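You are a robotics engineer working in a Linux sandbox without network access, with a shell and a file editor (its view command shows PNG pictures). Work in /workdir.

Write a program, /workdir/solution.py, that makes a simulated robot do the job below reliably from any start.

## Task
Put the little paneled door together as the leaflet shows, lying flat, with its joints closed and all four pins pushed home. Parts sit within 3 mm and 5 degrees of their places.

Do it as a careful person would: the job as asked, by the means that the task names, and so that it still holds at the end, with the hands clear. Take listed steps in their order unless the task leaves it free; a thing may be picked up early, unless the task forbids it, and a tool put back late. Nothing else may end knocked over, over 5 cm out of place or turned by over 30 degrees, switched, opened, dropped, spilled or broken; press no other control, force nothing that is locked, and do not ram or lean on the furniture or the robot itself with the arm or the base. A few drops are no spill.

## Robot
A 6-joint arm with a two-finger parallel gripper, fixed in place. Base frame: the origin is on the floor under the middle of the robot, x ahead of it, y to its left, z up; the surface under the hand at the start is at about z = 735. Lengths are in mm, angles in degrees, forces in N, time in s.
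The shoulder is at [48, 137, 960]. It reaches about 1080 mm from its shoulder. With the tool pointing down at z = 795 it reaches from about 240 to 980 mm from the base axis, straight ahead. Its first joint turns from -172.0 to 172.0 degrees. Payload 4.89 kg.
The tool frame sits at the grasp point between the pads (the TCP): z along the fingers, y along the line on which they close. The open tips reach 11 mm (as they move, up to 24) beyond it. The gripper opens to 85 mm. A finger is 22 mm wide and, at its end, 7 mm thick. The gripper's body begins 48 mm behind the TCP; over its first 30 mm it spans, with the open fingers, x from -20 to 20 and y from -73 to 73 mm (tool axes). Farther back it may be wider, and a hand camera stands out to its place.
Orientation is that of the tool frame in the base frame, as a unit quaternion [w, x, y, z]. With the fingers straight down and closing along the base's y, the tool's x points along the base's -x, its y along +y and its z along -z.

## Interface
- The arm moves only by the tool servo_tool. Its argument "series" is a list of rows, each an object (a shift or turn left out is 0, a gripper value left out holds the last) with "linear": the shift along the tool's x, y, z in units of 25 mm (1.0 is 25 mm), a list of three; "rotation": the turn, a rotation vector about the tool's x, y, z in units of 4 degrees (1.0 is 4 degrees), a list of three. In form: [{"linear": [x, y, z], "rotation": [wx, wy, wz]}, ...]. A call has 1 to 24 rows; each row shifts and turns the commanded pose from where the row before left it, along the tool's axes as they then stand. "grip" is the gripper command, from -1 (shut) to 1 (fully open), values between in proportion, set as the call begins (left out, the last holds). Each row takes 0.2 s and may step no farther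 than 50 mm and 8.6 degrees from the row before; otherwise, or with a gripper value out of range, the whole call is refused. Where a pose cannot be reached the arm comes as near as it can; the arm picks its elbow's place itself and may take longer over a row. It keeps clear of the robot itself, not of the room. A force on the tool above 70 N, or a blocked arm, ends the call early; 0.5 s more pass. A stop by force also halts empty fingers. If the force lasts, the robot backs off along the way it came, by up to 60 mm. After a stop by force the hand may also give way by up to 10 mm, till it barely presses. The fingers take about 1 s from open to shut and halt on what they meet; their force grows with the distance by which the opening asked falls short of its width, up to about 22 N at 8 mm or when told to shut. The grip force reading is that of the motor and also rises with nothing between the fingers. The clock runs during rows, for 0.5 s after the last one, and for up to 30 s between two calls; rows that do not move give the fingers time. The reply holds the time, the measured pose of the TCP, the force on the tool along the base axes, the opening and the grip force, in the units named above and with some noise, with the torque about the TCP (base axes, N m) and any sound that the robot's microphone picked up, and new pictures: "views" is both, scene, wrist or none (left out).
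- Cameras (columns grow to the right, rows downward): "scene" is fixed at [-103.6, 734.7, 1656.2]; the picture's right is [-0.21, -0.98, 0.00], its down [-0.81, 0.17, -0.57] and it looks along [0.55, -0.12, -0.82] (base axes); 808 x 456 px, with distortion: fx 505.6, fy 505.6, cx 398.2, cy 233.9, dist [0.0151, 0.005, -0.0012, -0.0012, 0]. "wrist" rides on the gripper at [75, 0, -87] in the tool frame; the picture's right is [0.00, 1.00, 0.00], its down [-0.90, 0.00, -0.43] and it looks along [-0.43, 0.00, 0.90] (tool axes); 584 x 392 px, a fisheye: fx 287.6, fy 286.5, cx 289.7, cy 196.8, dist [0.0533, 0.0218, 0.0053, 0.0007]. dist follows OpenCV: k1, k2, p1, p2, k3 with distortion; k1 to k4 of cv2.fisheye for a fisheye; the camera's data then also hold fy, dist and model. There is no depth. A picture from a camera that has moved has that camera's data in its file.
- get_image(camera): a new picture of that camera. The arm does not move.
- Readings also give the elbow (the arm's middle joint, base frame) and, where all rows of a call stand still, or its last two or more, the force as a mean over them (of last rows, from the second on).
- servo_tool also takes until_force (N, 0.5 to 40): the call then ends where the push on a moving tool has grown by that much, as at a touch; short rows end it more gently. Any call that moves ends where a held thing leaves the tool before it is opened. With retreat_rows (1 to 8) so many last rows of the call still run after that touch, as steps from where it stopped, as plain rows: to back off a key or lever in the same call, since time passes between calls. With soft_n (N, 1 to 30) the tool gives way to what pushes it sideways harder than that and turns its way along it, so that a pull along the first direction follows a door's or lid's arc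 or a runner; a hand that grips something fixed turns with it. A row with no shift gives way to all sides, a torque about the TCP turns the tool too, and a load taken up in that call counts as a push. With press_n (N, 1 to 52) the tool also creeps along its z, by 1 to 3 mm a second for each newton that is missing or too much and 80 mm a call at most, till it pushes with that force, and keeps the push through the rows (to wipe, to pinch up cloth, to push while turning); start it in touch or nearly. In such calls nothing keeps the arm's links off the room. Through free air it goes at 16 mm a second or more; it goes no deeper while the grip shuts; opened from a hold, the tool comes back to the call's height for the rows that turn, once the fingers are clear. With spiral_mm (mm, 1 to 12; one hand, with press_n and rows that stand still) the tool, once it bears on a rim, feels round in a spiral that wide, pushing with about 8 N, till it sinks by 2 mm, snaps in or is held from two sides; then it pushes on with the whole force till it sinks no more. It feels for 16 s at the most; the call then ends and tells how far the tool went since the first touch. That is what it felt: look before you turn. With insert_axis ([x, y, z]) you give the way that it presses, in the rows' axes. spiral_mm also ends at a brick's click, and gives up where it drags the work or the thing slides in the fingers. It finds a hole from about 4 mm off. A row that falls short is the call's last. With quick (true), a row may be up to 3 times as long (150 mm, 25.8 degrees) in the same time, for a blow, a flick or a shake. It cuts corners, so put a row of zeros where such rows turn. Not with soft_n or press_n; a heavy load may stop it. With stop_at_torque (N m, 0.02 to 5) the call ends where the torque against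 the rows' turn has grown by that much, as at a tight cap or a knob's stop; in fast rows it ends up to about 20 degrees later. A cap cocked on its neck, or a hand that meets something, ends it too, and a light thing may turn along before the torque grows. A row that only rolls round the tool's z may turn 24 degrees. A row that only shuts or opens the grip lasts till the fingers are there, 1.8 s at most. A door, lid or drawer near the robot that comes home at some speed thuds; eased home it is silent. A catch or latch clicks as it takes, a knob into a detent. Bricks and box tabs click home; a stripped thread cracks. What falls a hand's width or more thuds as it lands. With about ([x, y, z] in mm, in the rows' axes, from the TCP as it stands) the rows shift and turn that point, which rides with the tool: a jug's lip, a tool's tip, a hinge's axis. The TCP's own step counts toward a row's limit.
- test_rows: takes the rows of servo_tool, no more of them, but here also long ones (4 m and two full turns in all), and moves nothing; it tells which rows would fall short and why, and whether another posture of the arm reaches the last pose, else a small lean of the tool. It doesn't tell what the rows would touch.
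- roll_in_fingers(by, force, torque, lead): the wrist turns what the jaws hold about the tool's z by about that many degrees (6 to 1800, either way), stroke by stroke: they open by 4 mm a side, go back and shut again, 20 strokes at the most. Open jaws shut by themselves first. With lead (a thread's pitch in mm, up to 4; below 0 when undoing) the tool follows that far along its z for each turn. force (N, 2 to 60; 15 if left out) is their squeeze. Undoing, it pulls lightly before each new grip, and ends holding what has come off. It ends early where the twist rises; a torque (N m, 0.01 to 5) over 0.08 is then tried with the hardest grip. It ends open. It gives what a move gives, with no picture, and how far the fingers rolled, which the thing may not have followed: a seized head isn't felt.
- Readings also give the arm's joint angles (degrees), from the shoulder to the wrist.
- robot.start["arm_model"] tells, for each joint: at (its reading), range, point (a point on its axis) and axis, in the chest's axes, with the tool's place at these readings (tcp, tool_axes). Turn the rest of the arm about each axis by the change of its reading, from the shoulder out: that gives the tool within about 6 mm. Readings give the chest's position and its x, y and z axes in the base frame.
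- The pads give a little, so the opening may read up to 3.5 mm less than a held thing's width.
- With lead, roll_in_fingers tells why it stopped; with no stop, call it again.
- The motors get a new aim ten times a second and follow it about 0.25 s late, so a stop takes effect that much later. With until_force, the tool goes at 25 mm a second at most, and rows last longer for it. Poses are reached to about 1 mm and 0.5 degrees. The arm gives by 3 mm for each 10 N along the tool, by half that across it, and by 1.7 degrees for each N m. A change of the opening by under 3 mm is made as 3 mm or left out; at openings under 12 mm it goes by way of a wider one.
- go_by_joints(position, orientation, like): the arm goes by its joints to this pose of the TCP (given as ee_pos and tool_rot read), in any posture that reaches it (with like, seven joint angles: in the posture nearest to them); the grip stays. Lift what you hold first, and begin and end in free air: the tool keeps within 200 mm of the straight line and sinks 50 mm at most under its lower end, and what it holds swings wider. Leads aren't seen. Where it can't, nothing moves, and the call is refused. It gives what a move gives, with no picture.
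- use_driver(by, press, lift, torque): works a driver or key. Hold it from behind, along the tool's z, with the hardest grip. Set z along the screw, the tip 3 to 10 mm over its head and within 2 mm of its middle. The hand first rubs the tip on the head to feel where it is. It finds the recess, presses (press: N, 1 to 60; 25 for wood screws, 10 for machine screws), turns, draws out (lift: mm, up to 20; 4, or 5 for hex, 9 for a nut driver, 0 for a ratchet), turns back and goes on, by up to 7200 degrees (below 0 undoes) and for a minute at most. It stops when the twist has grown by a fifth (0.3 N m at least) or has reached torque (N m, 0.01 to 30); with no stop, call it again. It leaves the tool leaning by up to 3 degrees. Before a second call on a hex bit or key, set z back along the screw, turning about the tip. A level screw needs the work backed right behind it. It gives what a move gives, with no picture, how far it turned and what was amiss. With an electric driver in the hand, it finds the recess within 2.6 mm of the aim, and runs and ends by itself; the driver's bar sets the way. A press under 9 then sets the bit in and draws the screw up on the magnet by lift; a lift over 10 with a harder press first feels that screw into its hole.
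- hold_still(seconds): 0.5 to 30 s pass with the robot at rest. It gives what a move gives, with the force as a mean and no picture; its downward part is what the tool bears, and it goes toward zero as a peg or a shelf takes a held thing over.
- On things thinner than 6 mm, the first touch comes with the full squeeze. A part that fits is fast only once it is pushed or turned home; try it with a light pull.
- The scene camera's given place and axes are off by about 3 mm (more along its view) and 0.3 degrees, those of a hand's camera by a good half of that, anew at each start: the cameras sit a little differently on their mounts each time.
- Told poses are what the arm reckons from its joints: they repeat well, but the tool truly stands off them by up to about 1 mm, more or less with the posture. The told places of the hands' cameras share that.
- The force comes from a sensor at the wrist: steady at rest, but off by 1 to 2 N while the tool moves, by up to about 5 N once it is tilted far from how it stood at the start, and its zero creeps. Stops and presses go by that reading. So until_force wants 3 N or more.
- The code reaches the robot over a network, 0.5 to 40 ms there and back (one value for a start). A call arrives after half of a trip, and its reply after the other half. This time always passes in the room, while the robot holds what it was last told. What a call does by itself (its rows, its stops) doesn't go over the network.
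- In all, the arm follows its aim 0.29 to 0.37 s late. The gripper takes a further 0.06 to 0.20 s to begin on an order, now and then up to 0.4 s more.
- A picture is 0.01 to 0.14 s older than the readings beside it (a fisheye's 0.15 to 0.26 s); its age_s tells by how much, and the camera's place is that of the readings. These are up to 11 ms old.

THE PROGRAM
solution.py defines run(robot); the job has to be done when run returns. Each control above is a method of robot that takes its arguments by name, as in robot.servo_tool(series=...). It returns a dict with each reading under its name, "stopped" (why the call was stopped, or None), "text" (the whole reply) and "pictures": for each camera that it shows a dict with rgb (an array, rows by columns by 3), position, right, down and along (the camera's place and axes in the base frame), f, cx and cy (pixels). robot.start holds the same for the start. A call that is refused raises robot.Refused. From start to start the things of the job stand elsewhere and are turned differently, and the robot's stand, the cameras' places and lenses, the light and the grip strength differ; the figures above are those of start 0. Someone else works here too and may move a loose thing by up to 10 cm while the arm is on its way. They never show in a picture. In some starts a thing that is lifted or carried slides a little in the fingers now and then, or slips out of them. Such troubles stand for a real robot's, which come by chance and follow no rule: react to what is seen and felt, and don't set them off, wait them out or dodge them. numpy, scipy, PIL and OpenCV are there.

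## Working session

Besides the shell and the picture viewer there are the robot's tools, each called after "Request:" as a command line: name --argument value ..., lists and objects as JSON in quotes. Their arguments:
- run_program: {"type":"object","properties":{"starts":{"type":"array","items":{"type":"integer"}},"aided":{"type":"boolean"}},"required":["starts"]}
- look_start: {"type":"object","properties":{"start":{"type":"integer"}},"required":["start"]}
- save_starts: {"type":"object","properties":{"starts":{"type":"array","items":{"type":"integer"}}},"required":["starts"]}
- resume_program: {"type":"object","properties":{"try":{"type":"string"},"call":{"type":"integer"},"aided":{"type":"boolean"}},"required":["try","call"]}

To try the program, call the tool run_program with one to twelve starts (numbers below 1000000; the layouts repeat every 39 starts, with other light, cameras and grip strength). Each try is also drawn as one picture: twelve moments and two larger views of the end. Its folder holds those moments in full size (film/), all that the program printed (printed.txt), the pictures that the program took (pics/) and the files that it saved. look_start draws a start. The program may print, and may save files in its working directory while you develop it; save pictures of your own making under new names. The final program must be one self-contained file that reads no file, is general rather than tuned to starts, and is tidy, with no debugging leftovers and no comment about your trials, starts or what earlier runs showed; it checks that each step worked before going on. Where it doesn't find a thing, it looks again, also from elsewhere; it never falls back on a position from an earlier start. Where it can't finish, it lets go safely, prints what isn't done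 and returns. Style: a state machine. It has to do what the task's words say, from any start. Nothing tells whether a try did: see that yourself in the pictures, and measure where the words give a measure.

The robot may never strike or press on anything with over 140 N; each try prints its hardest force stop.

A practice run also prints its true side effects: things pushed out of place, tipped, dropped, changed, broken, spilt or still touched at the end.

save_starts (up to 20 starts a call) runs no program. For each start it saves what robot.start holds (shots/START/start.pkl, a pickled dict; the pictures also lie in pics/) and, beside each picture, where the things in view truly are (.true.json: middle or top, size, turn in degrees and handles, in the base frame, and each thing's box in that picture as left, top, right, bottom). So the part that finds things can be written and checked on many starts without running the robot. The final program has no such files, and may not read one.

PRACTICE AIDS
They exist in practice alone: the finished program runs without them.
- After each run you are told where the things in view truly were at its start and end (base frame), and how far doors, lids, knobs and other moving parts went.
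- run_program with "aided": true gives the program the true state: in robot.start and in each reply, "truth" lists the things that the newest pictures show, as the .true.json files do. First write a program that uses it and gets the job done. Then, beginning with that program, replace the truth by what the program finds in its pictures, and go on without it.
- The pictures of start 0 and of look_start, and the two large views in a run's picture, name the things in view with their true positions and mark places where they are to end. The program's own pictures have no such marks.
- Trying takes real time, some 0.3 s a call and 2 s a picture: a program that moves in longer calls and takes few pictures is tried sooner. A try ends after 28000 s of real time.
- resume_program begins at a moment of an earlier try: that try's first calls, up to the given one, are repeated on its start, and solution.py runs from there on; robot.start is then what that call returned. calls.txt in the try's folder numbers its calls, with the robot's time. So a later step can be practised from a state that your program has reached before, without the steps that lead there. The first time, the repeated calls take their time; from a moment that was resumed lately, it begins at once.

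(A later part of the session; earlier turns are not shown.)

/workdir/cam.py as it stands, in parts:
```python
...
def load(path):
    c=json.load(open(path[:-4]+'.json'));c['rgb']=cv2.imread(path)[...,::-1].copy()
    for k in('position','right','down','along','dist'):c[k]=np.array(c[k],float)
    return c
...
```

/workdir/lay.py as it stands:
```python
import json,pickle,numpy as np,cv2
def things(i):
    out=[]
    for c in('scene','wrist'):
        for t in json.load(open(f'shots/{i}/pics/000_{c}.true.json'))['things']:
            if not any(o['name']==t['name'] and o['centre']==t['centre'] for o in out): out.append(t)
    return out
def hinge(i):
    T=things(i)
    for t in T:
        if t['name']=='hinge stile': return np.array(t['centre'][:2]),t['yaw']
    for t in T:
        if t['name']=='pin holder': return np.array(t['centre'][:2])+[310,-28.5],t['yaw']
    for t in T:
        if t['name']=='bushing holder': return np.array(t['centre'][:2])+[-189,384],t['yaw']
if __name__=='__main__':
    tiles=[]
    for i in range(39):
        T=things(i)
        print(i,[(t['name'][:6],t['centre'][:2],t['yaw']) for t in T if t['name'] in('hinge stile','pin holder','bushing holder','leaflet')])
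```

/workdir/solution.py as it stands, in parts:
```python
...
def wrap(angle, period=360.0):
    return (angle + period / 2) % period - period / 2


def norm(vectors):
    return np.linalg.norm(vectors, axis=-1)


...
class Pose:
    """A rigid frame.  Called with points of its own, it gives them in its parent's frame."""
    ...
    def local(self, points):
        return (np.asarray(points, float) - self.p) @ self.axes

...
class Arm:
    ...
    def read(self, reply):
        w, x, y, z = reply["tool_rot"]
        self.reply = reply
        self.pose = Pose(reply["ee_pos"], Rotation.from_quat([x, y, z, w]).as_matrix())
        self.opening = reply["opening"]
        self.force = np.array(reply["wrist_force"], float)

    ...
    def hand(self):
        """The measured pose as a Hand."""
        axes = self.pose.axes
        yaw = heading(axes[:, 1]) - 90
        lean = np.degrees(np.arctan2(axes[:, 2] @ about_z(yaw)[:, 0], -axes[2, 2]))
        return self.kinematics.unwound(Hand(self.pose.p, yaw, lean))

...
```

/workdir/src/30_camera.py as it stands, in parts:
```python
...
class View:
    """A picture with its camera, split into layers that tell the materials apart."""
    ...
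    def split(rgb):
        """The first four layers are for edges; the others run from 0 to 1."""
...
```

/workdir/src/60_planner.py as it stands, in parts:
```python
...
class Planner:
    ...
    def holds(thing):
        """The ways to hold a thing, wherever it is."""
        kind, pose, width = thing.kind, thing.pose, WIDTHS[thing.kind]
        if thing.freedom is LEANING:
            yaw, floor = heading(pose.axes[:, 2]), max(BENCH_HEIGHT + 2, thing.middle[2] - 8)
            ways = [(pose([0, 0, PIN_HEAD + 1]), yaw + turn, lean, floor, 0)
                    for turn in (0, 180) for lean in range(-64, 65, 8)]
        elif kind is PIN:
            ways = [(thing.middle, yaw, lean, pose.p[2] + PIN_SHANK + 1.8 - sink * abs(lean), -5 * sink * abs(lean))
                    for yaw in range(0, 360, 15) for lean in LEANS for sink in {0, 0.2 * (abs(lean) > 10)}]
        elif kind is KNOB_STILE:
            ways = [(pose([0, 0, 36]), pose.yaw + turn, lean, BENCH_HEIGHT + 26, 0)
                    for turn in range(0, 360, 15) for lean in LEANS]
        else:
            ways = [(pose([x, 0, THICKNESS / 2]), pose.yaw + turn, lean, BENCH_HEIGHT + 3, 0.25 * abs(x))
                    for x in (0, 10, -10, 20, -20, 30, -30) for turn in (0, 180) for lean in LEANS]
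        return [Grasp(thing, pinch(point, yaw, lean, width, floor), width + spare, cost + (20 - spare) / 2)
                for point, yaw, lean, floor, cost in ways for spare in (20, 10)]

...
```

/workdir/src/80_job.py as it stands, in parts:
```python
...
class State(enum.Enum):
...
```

```bash
cd /workdir && cat src/80_job.py; cat dev.py sim.py
```

```text
# ----------------------------------------------------------------------------------------------
# The job
# ----------------------------------------------------------------------------------------------

# The camera's x, y and z over the door's home, and the hand's turn and lean.
SURVEY = [(0, -170, 380, 0, -15), (-240, -150, 300, 25, -10), (-200, -120, 280, -80, -20), (0, -60, 210, 0, -10),
          (0, -260, 250, 0, -10), (200, -120, 280, 80, -20), (240, -150, 300, -25, -10)]
WIDER_SURVEY = [(-330, -260, 240, 40, 0), (-330, -60, 260, 0, 25), (-60, -110, 330, 70, 10), (-90, -30, 300, -90, -10),
                (90, -30, 300, 90, -10), (310, 0, 280, 0, 10), (300, -270, 240, -40, 0)]


class State(enum.Enum):
    LOCATE = "finding the work place"
    SURVEY = "finding the parts"
    HINGE_STILE = "laying the hinge stile against the batten"
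    RAILS = "fitting the three rails"
    HINGE_PINS = "pinning the hinge side"
    PANELS = "sliding in the two panels"
    KNOB_STILE = "fitting the knob stile"
    KNOB_PINS = "pinning the knob side"
    INSPECT = "checking the door"
    DONE = "done"


class Job:
    """The state machine.  Each handler does one action, or finds its step done, and names the next state."""

    MAX_SETBACKS, MAX_ACTIONS = 20, 200

    def __init__(self, robot):
        self.robot = robot
        self.worker = Worker(robot)
        self.arm, self.bench, self.planner = self.worker.arm, self.worker.bench, self.worker.planner
        self.inspected = False
        self.handlers = {
            State.LOCATE: self.locate,
            State.SURVEY: self.survey,
            State.HINGE_STILE: lambda: self.fit_parts([HINGE_SLOT], State.RAILS),
            State.RAILS: lambda: self.fit_parts(RAIL_SLOTS, State.HINGE_PINS),
            State.HINGE_PINS: lambda: self.fit_pins(HINGE_STILE, State.PANELS),
            State.PANELS: lambda: self.fit_parts(PANEL_SLOTS, State.KNOB_STILE),
            State.KNOB_STILE: lambda: self.fit_parts([KNOB_SLOT], State.KNOB_PINS),
            State.KNOB_PINS: lambda: self.fit_pins(KNOB_STILE, State.INSPECT),
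            State.INSPECT: self.inspect,
        }

    def run(self):
        state, setbacks = State.LOCATE, 0
        for _ in range(self.MAX_ACTIONS):
            try:
                state = self.handlers[state]()
            except (Setback, self.robot.Refused) as trouble:
                print(f"While {state.value}: {trouble}.")
                self.worker.come_clear()
                self.inspected, setbacks = False, setbacks + 1
                if setbacks == self.MAX_SETBACKS:
                    break
                state = State.SURVEY if self.bench.home else State.LOCATE
            if state is State.DONE:
                print("The door is put together.")
                return
        print("Not done:", ", ".join(self.undone()))

    def undone(self):
        parts = [slot.kind.name for slot in [HINGE_SLOT] + SLOTS if not self.bench.part_in(slot)]
        return parts + ["pin"] * (STOCK[PIN] - sum(pin.slot is not None for pin in self.bench.all(PIN)))

    def camera_at(self, frame, x, y, z, turn, lean):
        """The hand that has its camera there, or as near to there as the arm reaches."""
        place, base = frame([x, y, z]), self.arm.kinematics.base
        outward = unit((place - base) * [1, 1, 0])
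        hands = [Hand(place, frame.yaw + 90 + turn + twist, lean).placing(CAMERA_PLACE, place + shift * outward)
                 for twist in (0, 30, -30) for shift in sorted(range(-300, 301, 10), key=abs)]
        return next((hand for hand in hands if self.arm.kinematics.reaches(hand) and (
            self.bench.leaflet is None or min(self.planner.gaps([hand], FULL_OPENING).values()) > 10)), None)

    def locate(self):
        """Finds the job's green mat with the scene camera, and the batten on it from high above."""
        bench, base = self.bench, self.arm.kinematics.base
        scene = View(self.robot.get_image(camera="scene")["pictures"]["scene"])
        room = Chart(flat(0, 0, BENCH_HEIGHT), (-1200, 1400), (-1300, 1300), 10.0)
        green = cv2.GaussianBlur(room.layers([scene], ["mat"], 0.0)["mat"], (0, 0), 15)
        middle = room.points[green > 0.6 * green.max()].mean(0)
        frame = flat(*middle, self.arm.kinematics.bearing(middle) - 90)
        bench.chart, views = Chart(frame, (-450, 450), (-400, 400), 2.0), []
        for x, y in ((0, -40), (-140, 20), (140, 20), (0, -200), (0, 140)):
            hand = self.camera_at(frame, x, y, 410, 0, -15)
            if hand:
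                self.worker.go(hand, opening=FULL_OPENING)
                views.append(self.worker.view())
                bench.search(views, [HINGE_STILE, BATTEN])
            if bench.all(BATTEN):
                bench.adopt(base)
                bench.leaflet = Thing(LEAFLET, bench.home * flat(0, 60))
                return State.SURVEY
        raise Setback("the batten is not to be seen")

    def survey(self):
        """Finds every part, from further places if need be, and settles what is in doubt."""
        bench, views = self.bench, []
        for places in (SURVEY, WIDER_SURVEY):
            for hand in filter(None, (self.camera_at(bench.home, *place) for place in places)):
                self.worker.travel(hand)
                views.append(self.worker.view())
            if bench.mount is None:
                self.measure_camera(views)
            bench.update(views)
            bench.search(views)
            if bench.room is None:
                bench.find_leaflet(views)
            bench.map_room(views)
            for pin in bench.all(PIN):
                if pin.freedom in (LEANING, UPRIGHT) or (pin.likeness or 0) < 0.85:
                    self.examine_pin(pin)
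            if not bench.missing():
                break
        else:
            raise Setback(f"the {bench.missing()[0].name} is not to be seen")
        for rail in bench.all(END_RAIL):
            self.examine_groove(rail)
        return State.HINGE_STILE

    def measure_camera(self, views):
        """Measures how the camera sits on the hand from the flat parts, which all the pictures share."""
        bench = self.bench
        bench.search(views, [kind for kind in STOCK if kind is not PIN])
        bench.mount = calibrate(bench.things, views)
        bench.adopt(self.arm.kinematics.base)
        self.arm.centre_on_pads(np.clip(np.median([pad_offset(view) for view in views]), -1.5, 1.5))

    def examine_pin(self, pin):
        """Finds a leaning, lying or doubtful pin anew in close pictures from three sides."""
        head, views, eyes = pin.middle, [], []
        for _ in range(3):
            hand = self.planner.vantage(head, lambda eye: min([1.0] + [norm(unit(eye) - other) for other in eyes])
                                        - norm(eye) / 400)
            self.worker.travel(hand)
            views.append(self.worker.view())
            eyes.append(unit(hand(CAMERA_PLACE) - head))
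        self.bench.things.remove(pin)
        self.bench.search(views, [PIN])

    def examine_groove(self, rail):
        """Looks at an end rail from the side until it is clear which side has the groove."""
        for side in (1, -1, 1):
            if rail.groove_evidence > 0.9 or rail.slot:
                return
            outward = side * rail.pose.axes[:, 1]
            self.worker.look(self.planner.vantage(rail.middle + 21 * outward,
                                                  lambda eye: 200 * (eye @ outward) / (eye @ eye)), rail)

    def fit_parts(self, slots, following):
        """Takes the flat parts of one of the leaflet's steps one action further."""
        bench = self.bench
        choices = [(slot, part, bench.in_lane(slot, part), slot.lined_up(bench.frame_of(slot), part))
                   for slot in slots if not bench.part_in(slot) for part in bench.loose() if part.kind is slot.kind]
        if not choices:
            return following
        slot, part, in_way, lined_up = min(choices, key=lambda choice: (
            not choice[3], len(choice[2]), norm(bench.home.local(choice[1].pose.p) - choice[0].pose.p)))
        if in_way:
            self.park(in_way[0])
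        elif lined_up:
            self.advance(part, slot)
        else:
            self.bring(part, [(0.0, pose) for pose in slot.poses(bench.frame_of(slot), slot.run_up)])
        return State.HINGE_STILE

    def advance(self, part, slot):
        """Moves a part that lies before its slot further in."""
        frame = self.bench.frame_of(slot)
        short = slot.error(frame, part)[1]
        wide = slot.kind in (HINGE_STILE, KNOB_STILE)
        if short > slot.push_length + 6 or not (wide or slot.push_length):
            end = min(slot.poses(frame, slot.push_length), key=lambda pose: abs(wrap(pose.yaw - part.pose.yaw)))
            grasp = self.planner.transfer(part, [(0.0, end)])
            if not grasp:
                raise Setback(f"the {part.kind.name} cannot be slid in")
            return self.park(grasp.blockers[0], (part,)) if grasp.blockers else self.worker.slide(grasp, slot)
        opening, way = FULL_OPENING if wide else 20, frame.axes[:, 1]
        hand, in_way = self.planner.shove(part, way, short, opening)
        if not hand:
            raise Setback(f"the {part.kind.name} cannot be pushed in")
        return self.park(in_way[0], (part,)) if in_way else self.worker.push(
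            part, hand, way, short + (5.0 if wide else 0.3), opening)

    def fit_pins(self, kind, following):
        """Takes the pins of one stile one action further."""
        bench = self.bench
        stile = bench.one(kind)
        for socket in ((stile, 0), (stile, 1)):
            pin = bench.pin_in(socket)
            if pin is None:
                pin = min(bench.loose_pins(), key=lambda pin: norm(pin.pose.p - stile.mouth(socket[1])))
                self.bring(pin, [(0.0, Pose(stile.mouth(socket[1]), bench.home.axes))], [socket])
                return State.HINGE_STILE
            if pin.slot is None:
                self.worker.press(pin)
                return State.HINGE_STILE
        return following

    def bring(self, thing, targets, sockets=(), fixed=(), parking=False):
        """Moves a thing to one of the targets, or does the first thing that this calls for."""
        grasp = self.planner.transfer(thing, targets, fixed)
        if grasp is None and thing.kind is not PIN and not self.planner.grasps(thing, fixed):
            self.rake(thing, fixed)
        elif grasp is None and not parking:
            self.park(thing, fixed)
        elif grasp is None:
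            raise Setback(f"there is no way to move the {thing.kind.name}")
        elif grasp.blockers:
            self.park(grasp.blockers[0], (thing, *fixed))
        elif sockets:
            self.worker.plug(grasp, next(socket for socket, (_, pose) in zip(sockets, targets) if pose is grasp.target))
        else:
            self.worker.carry(grasp)

    def park(self, thing, fixed=()):
        """Gets a thing out of the way: a pin into the pin holder, a flat part onto free mat."""
        if thing.kind is PIN:
            holder = self.bench.one(HOLDER)
            sockets = [(holder, index) for index in range(len(HOLDER.holes)) if not self.bench.pin_in((holder, index))]
            targets = [(0.0, Pose(holder.mouth(index), holder.pose.axes)) for _, index in sockets]
            self.bring(thing, targets, sockets, fixed, parking=True)
        else:
            self.bring(thing, self.planner.parking(thing), (), fixed, parking=True)

    def rake(self, thing, fixed):
        """Draws a flat part that lies beyond the reach of a grasp nearer with the fingertips."""
        inward = unit((self.arm.kinematics.base - thing.pose.p) * [1, 1, 0])
        ways = [sign * thing.pose.axes[:, axis] for axis in (0, 1) for sign in (1, -1)]
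        for way, distance in itertools.product(sorted(ways, key=lambda way: -way @ inward)[:2], (70, 45, 20)):
            swept = np.vstack([thing.bulk + along * way for along in np.linspace(8, distance + 8, 8)])
            in_way = [other for other in self.bench.besides(thing) + [self.bench.leaflet] if other.distance(swept).min() < 2]
            hand, beside = self.planner.shove(thing, way, distance, 36)
            in_way += beside
            if hand and set(self.bench.loose()).difference(fixed).issuperset(in_way):
                return self.park(in_way[0], (thing, *fixed)) if in_way else self.worker.push(thing, hand, way, distance, 36)
        raise Setback(f"the {thing.kind.name} is out of reach")

    def inspect(self):
        """Looks the finished door over from above, which also leaves the hand clear of it."""
        if self.inspected:
            return State.DONE
        for place in ((0, -90, 250, 0, -10), (0, -200, 300, 0, -10)):
            self.worker.look(self.camera_at(self.bench.home, *place))
        self.inspected = True
        return State.HINGE_STILE


def run(robot):
    Job(robot).run()
import pickle,glob,json,sys,time
for _f in sorted(glob.glob('/workdir/src/*.py')): exec(compile(open(_f).read(),_f,'exec'))
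np.set_printoptions(linewidth=200,suppress=True,precision=2)
def survey(s):
    d=pickle.load(open(glob.glob(f'/workdir/runs/*_start{s}/survey.pkl')[0],'rb'))
    d['V']=[]
    for v in d['views']:
        V=View(v['pic'],Pose(v['p'],v['axes']),v['opening']);V.rgb=v['pic']['rgb'];d['V'].append(V)
    return d
STARTS=[0,6,8,9,10,12,17,22,23,32,34,37,43,69]
NAMES={'hinge stile':(HINGE_STILE,0),'knob stile':(KNOB_STILE,0),'drilled end rail':(END_RAIL,-90),'double-grooved rail':(MIDDLE_RAIL,-90),'raised panel':(PANEL,-90),'walnut pin':(PIN,0),'pin holder':(HOLDER,0)}
def true_things(truth):
    out=[]
    for t in truth:
        if t['name'] in NAMES and 'yaw' in t:
            k,a=NAMES[t['name']]
            th=Thing(k,flat(t['centre'][0],t['centre'][1],t['foot_top_z'][0],t['yaw']+a),[0,1] if k is PIN else LEVEL);th.tilt=t['tilt'];th.true=th.pose
            if not any(o.kind is k and norm(o.pose.p-th.pose.p)<5 for o in out): out.append(th)
    return out
def overlay(V,things,sc=2,span=3,flip=True):
    im=cv2.resize(V.rgb[...,::-1],None,fx=sc,fy=sc,interpolation=cv2.INTER_CUBIC)
    for t in things:
        f=outline_fit(V,t,[o for o in things if o is not t],span)
        if f and len(f[0]):
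            for p,o,ok in zip(V.project(f[0]),f[1],f[2]):
                col=(0,0,0) if not ok else (255,0,0) if o<-.7 else (0,0,255) if o>.7 else (0,255,0)
                cv2.circle(im,tuple(np.rint(((p+.5)*sc-.5)*16).astype(int)),14,col,-1,shift=4)
    return im[::-1,::-1] if flip else im
"""planner dry run on true layouts"""
exec(open('dev.py').read())
import lay,types
H=json.load(open('hinge.json'))
def make(i):
    st=pickle.load(open(f'shots/{i}/start.pkl','rb'))
    robot=types.SimpleNamespace(start=st,Refused=KeyError)
    J=Job(robot);B=J.bench;T=lay.things(i)
    B.things=true_things(T)
    door=flat(*H[str(i)],735,-51.4)
    if B.all(HINGE_STILE): door=B.one(HINGE_STILE).pose
    else: B.things.append(Thing(HINGE_STILE,door))
    if not B.all(HOLDER): B.things.append(Thing(HOLDER,door*flat(-217,-223)))
    B.things.append(Thing(BATTEN,door*BATTEN_PLACE));B.adopt(J.arm.kinematics.base)
    l=[t for t in T if t['name']=='leaflet' and abs(door.local(t['centre'])[0])<250]
    B.leaflet=Thing(LEAFLET,flat(*l[0]['centre'][:2],735,l[0]['yaw'])*flat(0,-96.5) if l else door*flat(20,85))
    if any(B.leaflet.distance(t.bulk).min()<0 for t in B.things): B.leaflet.pose=door*flat(70,105)
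    for p in B.all(PIN):
        p.freedom=STANDING
        if p.tilt:
            a=door.axes@([-.97,.17,.16] if p.tilt>60 else [0,-.656,.755]);p.pose=pin_pose(np.r_[p.pose.p[:2],735+2.5+26.5*a[2]]+10*a*[1,1,0],unit(a));p.freedom=LEANING
    L=door.local(B.chart.points);mat=((L[...,0]>-310)&(L[...,0]<340)&(L[...,1]>-345)).astype(np.uint8)
    fo=(((L[...,0]>400)&(L[...,1]<-90)&(L[...,1]>-180))|(norm(L[...,:2]-[410,-255])<22)|((L[...,0]<-445)&(abs(L[...,1]+165)<20))).astype(np.uint8)
    B.room,B.clutter=(cv2.distanceTransform(f,cv2.DIST_L2,5)*2 for f in(mat,1-fo))
    B.note_slots()
    W=J.worker;P=J.planner;log=[];J.log=log;J.here=J.camera_at(B.home,*SURVEY[-1])
    def via(goal,op=85,thing=None,load=None):
        r=P.route(J.here,goal,op,thing,load);st=[J.here]+[P.kinematics.unwound(s) for s in r]
        hs=[h for a,b in zip(st,st[1:]) for h in line(a,b,25)]
        g=min(P.gaps(hs,op,None,[thing],load).values())
        if g<2 or not all(map(P.kinematics.reaches,hs)): log.append(f'!route{g:.0f}')
        J.here=st[-1]
    def tag(g): return g.thing.kind.name.split()[0][:3]+(f'/{g.hand.lean}' if g.hand.lean else '')+(f'>{g.release.lean:.0f}' if abs(g.release.lean-g.hand.lean)>1 else '')+('*' if g.opening-g.width<15 else '')
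    def hop(g):
        via(g.hand.backed(HOVER));J.here=P.kinematics.unwound(g.hand.shifted(56*UP))
        via(g.release.shifted(56*UP),g.width,g.thing,g.hand.local(g.thing.bulk));J.here=P.kinematics.unwound(g.release.backed(HOVER))
    def carry(g):
        hop(g);g.thing.pose=g.target;log.append(('' if any(s.lined_up(door,g.thing) for s in SLOTS) else 'P:')+tag(g))
    def slide(g,s):
        via(g.hand.backed(HOVER));g.thing.pose=g.target;B.note_slots()
        if g.hand.lean: log.append('s'+tag(g))
    def push(t,h,way,dist,op):
        via(h.shifted(-8*way).backed(HOVER));t.pose=Pose(t.pose.p+way*dist,t.pose.axes);B.note_slots()
        if op==36: log.append(f'RAKE{dist}/{h.lean}')
    def plug(g,s):
        hop(g);g.thing.pose=flat(0,0,0);B.seat(g.thing,s);log.append(('P:' if s[0].kind is HOLDER else '')+tag(g))
    def press(p):
        h=P.pressing(p.socket[0].mouth(p.socket[1])+13*UP);p.slot=p.socket
    W.carry,W.slide,W.push,W.plug,W.press=carry,slide,push,plug,press
    return J
if __name__=='__main__':
  for i in [int(a) for a in sys.argv[1:]]:
    J=make(i);st=State.HINGE_STILE;t0=time.time();miss=[k.name for k in J.bench.missing()]
    try:
        for n in range(300):
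            st=J.handlers[st]()
            if st is State.INSPECT or len(J.log)>30: break
    except (Setback,ValueError) as e: J.log.append(f'FAIL {st.name} {e}')
    print(i,miss or '','%.0fs'%(time.time()-t0),' '.join(J.log),flush=True)
```

```bash
cd /workdir && sed -i 's/-5 \* sink \* abs(lean))/0.5 * sink * abs(lean))/' src/60_planner.py && cat > build.sh <<'E'
#!/bin/bash
cd /workdir; cat src/*.py > solution.py; python3 -m py_compile solution.py
E
cp solution.py old_survey_solution.py; ./build.sh; export OMP_NUM_THREADS=1 OPENBLAS_NUM_THREADS=1
(python3 sim.py $(seq 0 2 38) > v/simA.txt 2>&1 &) ; python3 sim.py $(seq 1 2 37) > v/simB.txt 2>&1; sleep 20; cat v/simA.txt v/simB.txt | sort -n
```

```text
0  21s end P:pin mid P:kno end pin pin/8 pan P:pin RAKE70/32 pan/8 kno pin pin
1  20s end P:pin mid end pin pin/8 P:kno pan pan kno pin pin
2  23s P:kno mid P:pin end P:pin end pin pin pan pan kno pin pin
3  22s mid P:pan end P:pin P:pin end pin pin P:kno pan pan kno pin pin
4  25s end P:pin end* P:pin P:pin mid pin pin P:kno pan pan kno pin pin
5  23s mid P:pan end P:kno P:pin P:pin end pin pin pan pan/16 kno pin pin
6  28s P:pan end mid/8 P:pin P:pin end pin pin P:kno pan pan kno pin pin
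7  20s mid end P:kno P:pin end pin pin pan pan kno pin pin
8  16s mid P:pan end P:kno end pin pin/32 pan pan kno pin pin
9  21s P:pin mid end/16 end pin/8 pin P:kno pan pan kno pin pin
10  23s P:pin end P:pin mid P:kno end pin pin pan RAKE70/32 pan kno pin pin
11  13s mid end P:pin end pin pin P:kno pan FAIL PANELS the panel is out of reach
12  13s P:kno end end mid pin pin/8 pan pan/24 kno pin pin/24
13  19s P:pin end P:mid end P:kno mid pin pin pan pan kno pin pin
14  18s mid P:kno end P:pan end/24 pin pin pan pan kno pin pin
15  16s mid end P:kno end pin/32 pin pan pan kno pin pin
16  20s end mid end pin pin P:kno pan pan kno pin pin
17  20s P:kno P:mid end P:pan mid P:pin end pin pin pan pan/16 kno pin pin
18  22s P:pin end mid P:kno end pin pin pan P:pin pan/8 kno pin pin
19  23s end P:pin mid P:pin end pin pin P:kno pan pan kno pin pin
20  19s P:kno end mid end pin pin/8 P:pin pan pan kno pin pin
21  22s end P:kno mid P:pin end pin pin pan pan kno pin pin
22  18s P:kno mid end P:pin end pin/24>-17 pin pan pan kno pin pin
23  14s P:pin end mid end pin/16 pin/16 pan/8 pan kno pin pin
24  20s P:kno end P:pin end mid pin pin pan pan kno pin pin
25  17s end mid P:kno end pin pin pan pan kno pin pin
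26  23s P:pin end P:mid end P:pin P:pin mid pin pin P:kno pan pan kno pin pin
27  19s end P:kno end P:pin P:pin mid pin pin pan pan/24 kno pin pin
28  17s P:kno end mid P:pin end pin pin/8 pan pan/-32 kno pin pin
29  20s end mid P:pin P:pin end pin pin pan pan kno pin pin
30  16s end P:pan end mid pin pin pan pan/8 kno pin pin
31  22s P:kno end mid* P:end P:end P:end P:end P:end P:end P:end P:end P:end P:end P:end P:end P:end P:end P:end P:end P:end P:end P:end P:end P:end P:end P:end P:end P:end P:end P:end P:end
32  19s P:pan mid end P:pin P:pin end pin/16 pin P:kno pan pan kno pin pin
33  17s end P:kno end mid pin pin pan pan kno pin pin
34  18s P:pan end P:pin mid P:kno end pin/24 pin pan pan kno pin pin
35  20s end P:pan mid P:pin P:end end pin pin P:kno pan pan kno pin pin
36  19s P:pin end P:pan mid end pin/16 pin P:kno pan pan kno pin pin
37  16s P:pan end mid end pin pin P:kno pan pan kno pin/-32>49 pin
```

```bash
cd /workdir && ./build.sh && wc -l solution.py && tail -n 2 v/simA.txt v/simB.txt; pgrep -a python | head
```

```text
1851 solution.py
==> v/simA.txt <==
36  19s P:pin end P:pan mid end pin/16 pin P:kno pan pan kno pin pin
38  20s P:pin end P:pan mid end pin pin pan P:kno pan kno pin pin

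==> v/simB.txt <==
35  20s end P:pan mid P:pin P:end end pin pin P:kno pan pan kno pin pin
37  16s P:pan end mid end pin pin P:kno pan pan kno pin/-32>49 pin
```

Request:
run_program --starts '[1]'

```text
start 1: the program ran to its end; ended at 1373 s after 606 calls; force stops 0; side effects: none; picture: runs/011_start1/film.png
truly, at the start (base frame, mm): knob stile middle [377.0, 450.0, 756.0], turned 124.0 degrees; drilled end rail middle [407.0, 552.0, 746.0], turned 50.0 degrees; drilled end rail middle [753.0, 318.0, 746.0], turned 1.0 degrees; double-grooved rail middle [602.0, 390.0, 746.0], turned -178.0 degrees; raised panel middle [250.0, 765.0, 746.0], turned 72.0 degrees; raised panel middle [541.0, 219.0, 746.0], turned -11.0 degrees; walnut pin middle [307.0, 689.0, 751.0], turned 135.0 degrees; walnut pin middle [407.0, 834.0, 751.0], turned -43.0 degrees; walnut pin middle [176.0, 687.0, 751.0], turned 45.0 degrees; walnut pin middle [480.0, 445.0, 751.0], turned -87.0 degrees; pin holder middle [268.0, 604.0, 750.0], turned -51.0 degrees; hinge stile middle [578.0, 576.0, 746.0], turned -51.0 degrees
truly, at the end (base frame, mm): knob stile middle [674.0, 349.0, 756.0], turned 68.0 degrees; drilled end rail middle [469.0, 609.0, 746.0], turned -52.0 degrees; drilled end rail middle [581.0, 468.0, 746.0], turned 128.0 degrees; double-grooved rail middle [525.0, 538.0, 746.0], turned 129.0 degrees; raised panel middle [497.0, 574.0, 746.0], turned 128.0 degrees; raised panel middle [553.0, 503.0, 746.0], turned -52.0 degrees; walnut pin middle [629.0, 505.0, 753.0], turned 116.0 degrees; walnut pin middle [517.0, 645.0, 753.0], turned -65.0 degrees; walnut pin middle [176.0, 687.0, 751.0], turned 45.0 degrees; walnut pin middle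 [236.0, 606.0, 761.0], turned -52.0 degrees; hinge stile middle [577.0, 578.0, 746.0], turned -52.0 degrees; leaflet middle [699.0, 730.0, 868.0], turned -50.0 degrees; pin holder middle [267.0, 603.0, 750.0], turned -51.0 degrees; cherry sample middle [183.0, 856.0, 743.0], turned -54.0 degrees; oak sample middle [233.0, 953.0, 743.0], turned -45.0 degrees
truly, parts that move: brown mailer right inner wall turns from 90 (shut) to 0 (open) degrees: -0 at the start, -0 to -0 on the way, -0 at the end; brown mailer right outer wall turns from 90 (shut) to 0 (open) degrees: -0 at the start, -0 to -0 on the way, -0 at the end; brown mailer right wall top turns from 90 (shut) to 0 (open) degrees: -0 at the start, -0 to -0 on the way, -0 at the end; brown mailer right front ear turns from 90 (shut) to 0 (open) degrees: -0 at the start, -0 to -0 on the way, -0 at the end
While finding the parts: the end rail is not where it was.
While fitting the three rails: the end rail cannot be slid in.
While sliding in the two panels: the pin is not where it was.
While fitting the three rails: the panel is out of reach.
While fitting the three rails: the panel is out of reach.
While fitting the three rails: the panel is out of reach.
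While fitting the three rails: the panel is out of reach.
While fitting the three rails: the panel is out of reach.
While pinning the hinge side: there is no way to move the pin.
While pinning the hinge side: there is no way to move the pin.
While pinning the hinge side: there is no way to move the pin.
While pinning the hinge side: there is no way to move the pin.
While pinning the hinge side: there is no way to move the pin.
While pinning the hinge side: there is no way to move the pin.
While pinning the hinge side: there is no way to move the pin.
While pinning the hinge side: there is no way to move the pin.
While pinning the hinge side: there is no way to move the pin.
While pinning the hinge side: there is no way to move the pin.
While pinning the hinge side: there is no way to move the pin.
While pinning the hinge side: there is no way to move the pin.
Not done: knob stile, pin, pin, pin, pin
```

View /workdir/runs/011_start1/film.png

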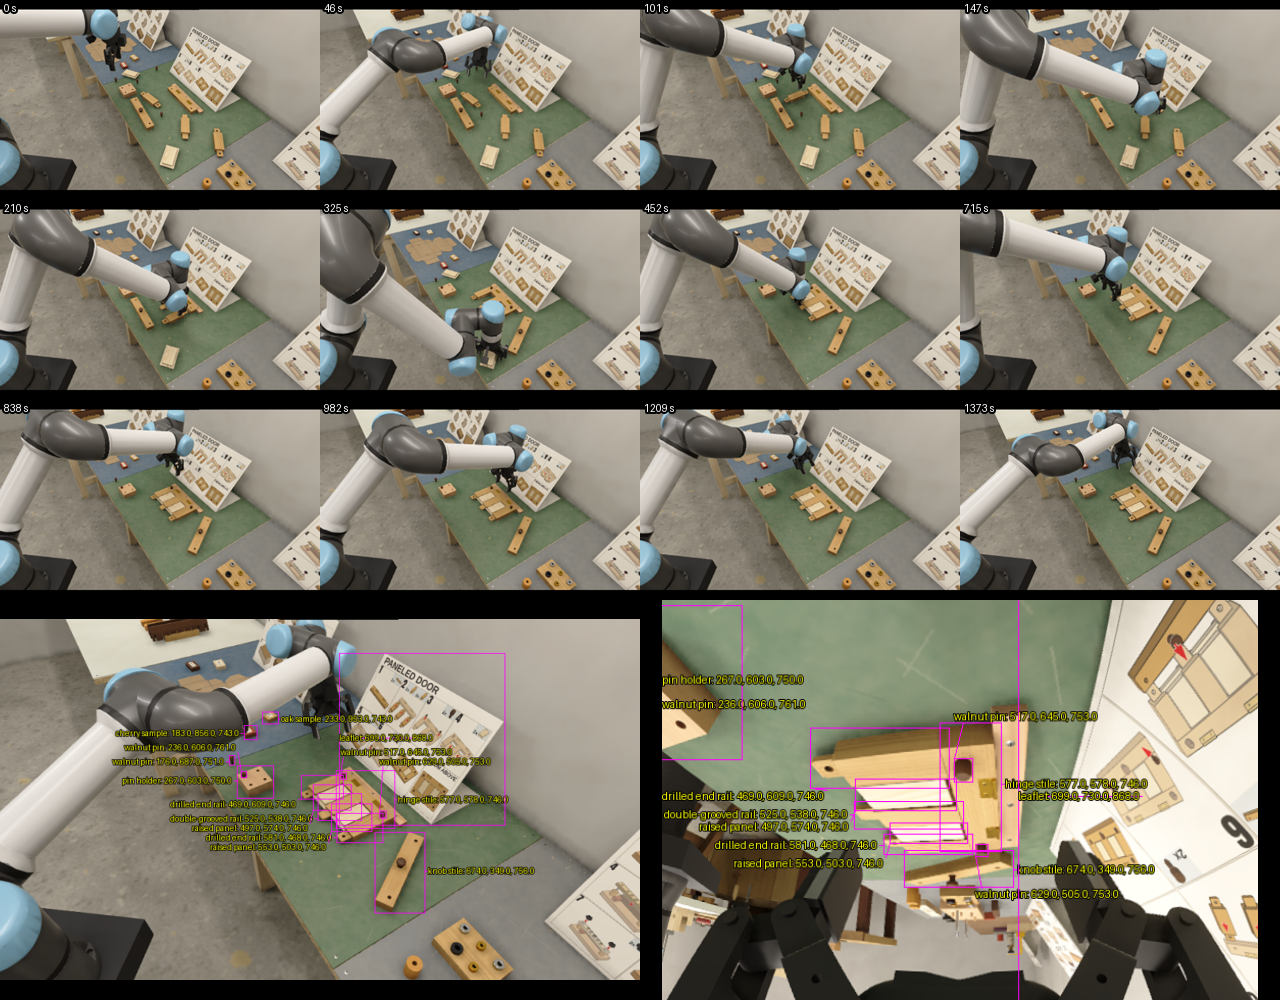

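```bash
cd /workdir; ls runs/011_start1; ls runs/011_start1/pics | wc -l; ls runs/011_start1/pics | head; head -30 runs/011_start1/calls.txt | cut -c1-200
```

```text
calls.txt
film
film.png
pics
printed.txt
solution.py
454
000_scene.json
000_scene.png
000_wrist.json
000_wrist.png
001_scene.json
001_scene.png
003_wrist.json
003_wrist.png
006_wrist.json
006_wrist.png
1 0.0 s get_image
2 2.3 s servo_tool
3 3.2 s servo_tool
4 5.7 s servo_tool
5 6.5 s servo_tool
6 8.8 s servo_tool
7 9.7 s servo_tool
8 13.6 s servo_tool
9 14.4 s servo_tool
10 17.5 s servo_tool
11 18.4 s servo_tool
12 20.3 s servo_tool
13 21.1 s servo_tool
14 24.2 s servo_tool
15 25.1 s servo_tool
16 29.0 s servo_tool
17 29.9 s servo_tool
18 45.5 s servo_tool
19 46.4 s servo_tool
20 51.6 s servo_tool
21 52.5 s servo_tool
22 54.8 s servo_tool
23 55.7 s servo_tool
24 59.6 s servo_tool
25 60.5 s servo_tool
26 63.5 s servo_tool
27 64.4 s servo_tool
28 66.3 s servo_tool
29 67.2 s servo_tool
30 70.4 s servo_tool
```

```bash
cd /workdir && cat > devtail.py <<'E'


# ---- DEV ONLY ----
import pickle as _pickle, time as _time, traceback as _tb
_NAMES={'hinge stile':(HINGE_STILE,0),'knob stile':(KNOB_STILE,0),'drilled end rail':(END_RAIL,-90),'double-grooved rail':(MIDDLE_RAIL,-90),'raised panel':(PANEL,-90),'walnut pin':(PIN,0),'pin holder':(HOLDER,0)}
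class _Rec:
    def __init__(s,robot):
        s.r=robot;s.start=robot.start;s.Refused=robot.Refused;s.n=0;s.truth=[];s.t=0
        s.f=open('replies.pkl','wb');_pickle.dump(s.strip(robot.start),s.f)
    @staticmethod
    def strip(rep):
        rep=dict(rep);rep['pictures']={k:{a:b for a,b in v.items() if a!='rgb'} for k,v in (rep.get('pictures') or {}).items()};return rep
    def __getattr__(s,name):
        def call(**kw):
            s.n+=1;rep=getattr(s.r,name)(**kw);_pickle.dump((name,kw,s.strip(rep)),s.f);s.f.flush()
            if rep.get('pictures'): s.truth=rep.get('truth') or []
            s.t=rep.get('time_s',s.t);return rep
        return call
def _trace(J,R,out):
    B,W=J.bench,J.worker
    def log(*a): print(f'{R.n:3d} {R.t:4.0f}s',*a,file=out,flush=True)
    J.log=log
    def desc(t):
        if B.home is None: return t.kind.name
        p=B.home.local(t.pose.p);s=f'{t.kind.name}({p[0]:.1f},{p[1]:.1f}'+(f',z{p[2]:.1f},t{t.pose.tilt:.0f})' if t.kind is PIN else f',{wrap(t.pose.yaw-B.home.yaw):.1f}d)')
        s+=f' L{t.likeness:.2f}' if t.likeness is not None else ' L-'
        c=[(norm(np.array(x['centre'][:2])-t.pose.p[:2]),x) for x in R.truth if _NAMES.get(x['name'],(0,))[0] is t.kind and 'yaw' in x]
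        if c and min(c,key=lambda q:q[0])[0]<120:
            x=min(c,key=lambda q:q[0])[1];e=(t.pose.p-np.array(x['centre']))@B.home.axes
            s+=f' err[{e[0]:.1f},{e[1]:.1f}'+(f',z{t.pose.p[2]-x["foot_top_z"][0]:.1f}]' if t.kind is PIN else f',{wrap(t.pose.yaw-x["yaw"]-_NAMES[x["name"]][1],t.kind.symmetry):.1f}d]')
        return s+(' SET' if t.slot else '')
    J.desc=desc
    def wrapf(o,name,pre=None,post=None):
        f=getattr(o,name)
        def g(*a,**k):
            if pre: pre(*a,**k)
            r=f(*a,**k)
            if post: post(r,*a,**k)
            return r
        setattr(o,name,g)
    gd=lambda g:f'{desc(g.thing)} turn{wrap(g.hand.turn-B.home.yaw):.0f} lean{g.hand.lean} op{g.opening} cost{g.cost:.0f}'
    for n in ('carry','slide','plug'):
        wrapf(W,n,lambda g,*a,n=n:log(n.upper(),gd(g),'-> (%.0f,%.0f)'%tuple(B.home.local(g.target.p)[:2])))
    wrapf(W,'push',lambda t,h,way,d,op:log('PUSH',desc(t),f'lean{h.lean} d{d:.1f} op{op}'))
    wrapf(W,'press',lambda p:log('PRESS',desc(p)))
    wrapf(J,'examine_pin',lambda p:log('EXAMINE',desc(p)))
    wrapf(W,'look',None,lambda r,h,*w:log('  look',*map(desc,w)))
    wrapf(B,'update',None,lambda r,*a:r and log('  GONE',*map(desc,r)))
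    wrapf(W,'measure_pin',lambda o:log('  held before',np.round(W.held.p,1),np.round(W.held.axes[:,2],2)),lambda r,o:log('  held after',np.round(W.held.p,1),np.round(W.held.axes[:,2],2),desc(W.grasp.thing),desc(o)))
    def moved(r,*goals,**k):
        if k.get('guard') or not r:
            A=J.arm;log('    move',('ok' if r else 'STOP '+str(A.reply['stopped'])[:40]),'miss',np.round((A.pose.p-goals[-1].p)@(B.home.axes if B.home else np.eye(3)),1),'F',np.round(A.force@(B.home.axes if B.home else np.eye(3)),0),f'op{A.opening:.1f}')
    wrapf(J.arm,'move',None,moved)
    wrapf(J.arm,'grip',None,lambda r,o:o==0 and log(f'    grip {J.arm.opening:.1f} {J.arm.reply["gripper_force"]:.0f}N'))
    def surveyed(r):
        log('SURVEY mount',np.round(B.mount,2),'pads',np.round(J.arm.pads.p[1],2))
        for t in B.things: log('     ',desc(t),f'g{t.groove_evidence:.1f}' if t.kind is END_RAIL else '')
    wrapf(J,'survey',None,surveyed);J.handlers[State.SURVEY]=J.survey
    wrapf(W,'come_clear',lambda *a:log('SETBACK',_tb.format_exc().strip().split('\n')[-1],'@',[l.strip().split(' in ')[-1] for l in _tb.format_exc().split('\n') if 'File' in l and not l.endswith(' in g')][-4:]))
def run(robot):
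    R=_Rec(robot);J=Job(R);J.MAX_SETBACKS=6;J.MAX_ACTIONS=400
    _trace(J,R,open('trace.txt','w'));t0=_time.process_time()
    J.run();J.log('END cpu %.0f'%(_time.process_time()-t0))
E
cat > build.sh <<'E'
#!/bin/bash
# ./build.sh -> final solution.py ; ./build.sh dev -> with recorder and trace
cd /workdir; cat src/*.py > solution.py; [ "$1" = dev ] && cat devtail.py >> solution.py; python3 -m py_compile solution.py
E
cat > replay.py <<'E'
"""replay a recorded dev run offline: J=replay('012_start1',stop=call, own=False)"""
exec(open('/workdir/dev.py').read())
import io
exec(open('/workdir/devtail.py').read())
class End(BaseException): pass
def records(run):
    f=open(f'/workdir/runs/{run}/replies.pkl','rb');out=[]
    while True:
        try: out.append(pickle.load(f))
        except EOFError: return out
def picture(run,n,rep,cam='wrist'):
    p=dict(rep['pictures'][cam]);p['rgb']=cv2.imread(f'/workdir/runs/{run}/pics/{n:03d}_{cam}.png')[...,::-1].copy();return p
class Fake:
    Refused=KeyError
    def __init__(s,run,stop):
        s.run=run;s.rec=records(run);s.start=s.rec[0];s.n=0;s.stop=stop;s.truth=[];s.t=0;s.warned=False
    def __getattr__(s,name):
        def call(**kw):
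            if s.n+1>=len(s.rec) or s.n>=s.stop: raise End
            s.n+=1;nm,k,rep=s.rec[s.n]
            if nm!=name or k.get('views')!=kw.get('views'): print('DIVERGED at',s.n);raise End
            rep=dict(rep);rep['pictures']={c:picture(s.run,s.n,rep,c) for c in rep['pictures']}
            if rep['pictures']: s.truth=rep.get('truth') or []
            s.t=rep.get('time_s',0);return rep
        return call
def replay(run,stop=10**9,out=None):
    R=Fake(run,stop);J=Job(R);_trace(J,R,out or io.StringIO());J.views={}
    f=J.worker.view
    def view():
        V=f();V.rgb=J.arm.reply['pictures']['wrist']['rgb'];J.views[R.n]=V
        for k in sorted(J.views)[:-16]: del J.views[k]
        return V
    J.worker.view=view
    try: J.run()
    except End: pass
    return J
def view_of(run,n,mount,rec=None,pad=0):
    rep=(rec or records(run))[n][2];w,x,y,z=rep['tool_rot']
    V=View(p:=picture(run,n,rep),Pose(rep['ee_pos'],Rotation.from_quat([x,y,z,w]).as_matrix())*Pose([0,pad,0]),rep['opening'],mount);V.rgb=p['rgb'];V.truth=rep.get('truth');return V
E
./build.sh dev
```

```text
(no output)
```

Request:
run_program --starts '[1,7]' --aided true

```text
start 1: the program ran to its end; ended at 727 s after 379 calls; force stops 0; side effects: none; picture: runs/012_start1/film.png
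truly, at the start (base frame, mm): knob stile middle [377.0, 450.0, 756.0], turned 124.0 degrees; drilled end rail middle [407.0, 552.0, 746.0], turned 50.0 degrees; drilled end rail middle [753.0, 318.0, 746.0], turned 1.0 degrees; double-grooved rail middle [602.0, 390.0, 746.0], turned -178.0 degrees; raised panel middle [250.0, 765.0, 746.0], turned 72.0 degrees; raised panel middle [541.0, 219.0, 746.0], turned -11.0 degrees; walnut pin middle [307.0, 689.0, 751.0], turned 135.0 degrees; walnut pin middle [407.0, 834.0, 751.0], turned -43.0 degrees; walnut pin middle [176.0, 687.0, 751.0], turned 45.0 degrees; walnut pin middle [480.0, 445.0, 751.0], turned -87.0 degrees; pin holder middle [268.0, 604.0, 750.0], turned -51.0 degrees; hinge stile middle [578.0, 576.0, 746.0], turned -51.0 degrees
truly, at the end (base frame, mm): knob stile middle [667.0, 337.0, 756.0], turned 69.0 degrees; drilled end rail middle [468.0, 610.0, 746.0], turned -53.0 degrees; drilled end rail middle [581.0, 468.0, 746.0], turned 128.0 degrees; double-grooved rail middle [525.0, 538.0, 746.0], turned 129.0 degrees; raised panel middle [496.0, 574.0, 746.0], turned 129.0 degrees; raised panel middle [553.0, 502.0, 746.0], turned -52.0 degrees; walnut pin middle [628.0, 505.0, 753.0], turned 117.0 degrees; walnut pin middle [516.0, 646.0, 753.0], turned -65.0 degrees; walnut pin middle [176.0, 687.0, 751.0], turned 45.0 degrees; walnut pin middle [236.0, 606.0, 761.0], turned -52.0 degrees; hinge stile middle [576.0, 579.0, 746.0], turned -52.0 degrees; leaflet middle [699.0, 730.0, 868.0], turned -50.0 degrees; pin holder middle [267.0, 603.0, 750.0], turned -51.0 degrees; cherry sample middle [183.0, 856.0, 743.0], turned -54.0 degrees
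truly, parts that move: brown mailer right inner wall turns from 90 (shut) to 0 (open) degrees: -0 at the start, -0 to -0 on the way, -0 at the end; brown mailer right outer wall turns from 90 (shut) to 0 (open) degrees: -0 at the start, -0 to -0 on the way, -0 at the end; brown mailer right wall top turns from 90 (shut) to 0 (open) degrees: -0 at the start, -0 to -0 on the way, -0 at the end; brown mailer right back ear turns from 90 (shut) to 0 (open) degrees: 0 at the start, 0 to 0 on the way, 0 at the end
While finding the parts: the end rail is not where it was.
While fitting the three rails: the knob stile is not where it was.
While sliding in the two panels: the pin is not where it was.
While sliding in the two panels: the pin is not where it was.
While sliding in the two panels: the pin is not where it was.
While sliding in the two panels: the pin is not where it was.
Not done: panel, knob stile, pin, pin, pin

start 7: the program ran to its end; ended at 581 s after 306 calls; force stops 0; side effects: none; picture: runs/012_start7/film.png
truly, at the start (base frame, mm): knob stile middle [455.0, 510.0, 756.0], turned -140.0 degrees; drilled end rail middle [461.0, 692.0, 746.0], turned -45.0 degrees; drilled end rail middle [784.0, 320.0, 746.0], turned -113.0 degrees; double-grooved rail middle [569.0, 434.0, 746.0], turned -101.0 degrees; raised panel middle [363.0, 750.0, 746.0], turned 28.0 degrees; raised panel middle [675.0, 252.0, 746.0], turned -140.0 degrees; walnut pin middle [467.0, 762.0, 751.0], turned 133.0 degrees; walnut pin middle [406.0, 558.0, 751.0], turned 114.0 degrees; walnut pin middle [463.0, 331.0, 751.0], turned -27.0 degrees; walnut pin middle [284.0, 566.0, 751.0], turned -39.0 degrees; pin holder middle [339.0, 604.0, 750.0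], turned -51.0 degrees
truly, at the end (base frame, mm): knob stile middle [777.0, 407.0, 756.0], turned -156.0 degrees; drilled end rail middle [543.0, 604.0, 746.0], turned -51.0 degrees; drilled end rail middle [656.0, 463.0, 746.0], turned 130.0 degrees; double-grooved rail middle [599.0, 535.0, 746.0], turned -52.0 degrees; raised panel middle [572.0, 571.0, 746.0], turned -51.0 degrees; raised panel middle [629.0, 499.0, 746.0], turned -51.0 degrees; walnut pin middle [590.0, 642.0, 753.0], turned 113.0 degrees; walnut pin middle [406.0, 558.0, 751.0], turned 114.0 degrees; walnut pin middle [702.0, 501.0, 753.0], turned -18.0 degrees; walnut pin middle [284.0, 566.0, 751.0], turned -39.0 degrees; medium drill bushing middle [864.0, 203.0, 757.0], turned -51.0 degrees; large drill bushing middle [843.0, 159.0, 757.0], turned -51.0 degrees; turned spacer middle [759.0, 116.0, 755.0], turned -51.0 degrees; small drill bushing middle [891.0, 170.0, 757.0], turned -51.0 degrees; bushing holder middle [873.0, 157.0, 748.0], turned -51.0 degrees; small drill bushing middle [869.0, 126.0, 757.0], turned -51.0 degrees
truly, parts that move: brown mailer right inner wall turns from 90 (shut) to 0 (open) degrees: -0 at the start, -0 to -0 on the way, -0 at the end; brown mailer right outer wall turns from 90 (shut) to 0 (open) degrees: -0 at the start, -0 to -0 on the way, -0 at the end; brown mailer right wall top turns from 90 (shut) to 0 (open) degrees: -0 at the start, -0 to -0 on the way, -0 at the end
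While finding the parts: the hinge stile is not where it was.
While fitting the three rails: the knob stile is not in the fingers.
While sliding in the two panels: the pin is not where it was.
While laying the hinge stile against the batten: the panel is out of reach.
While laying the hinge stile against the batten: the panel is out of reach.
While laying the hinge stile against the batten: the panel is out of reach.
Not done: hinge stile, middle rail, end rail, end rail, panel, panel, knob stile, pin, pin, pin, pin
```

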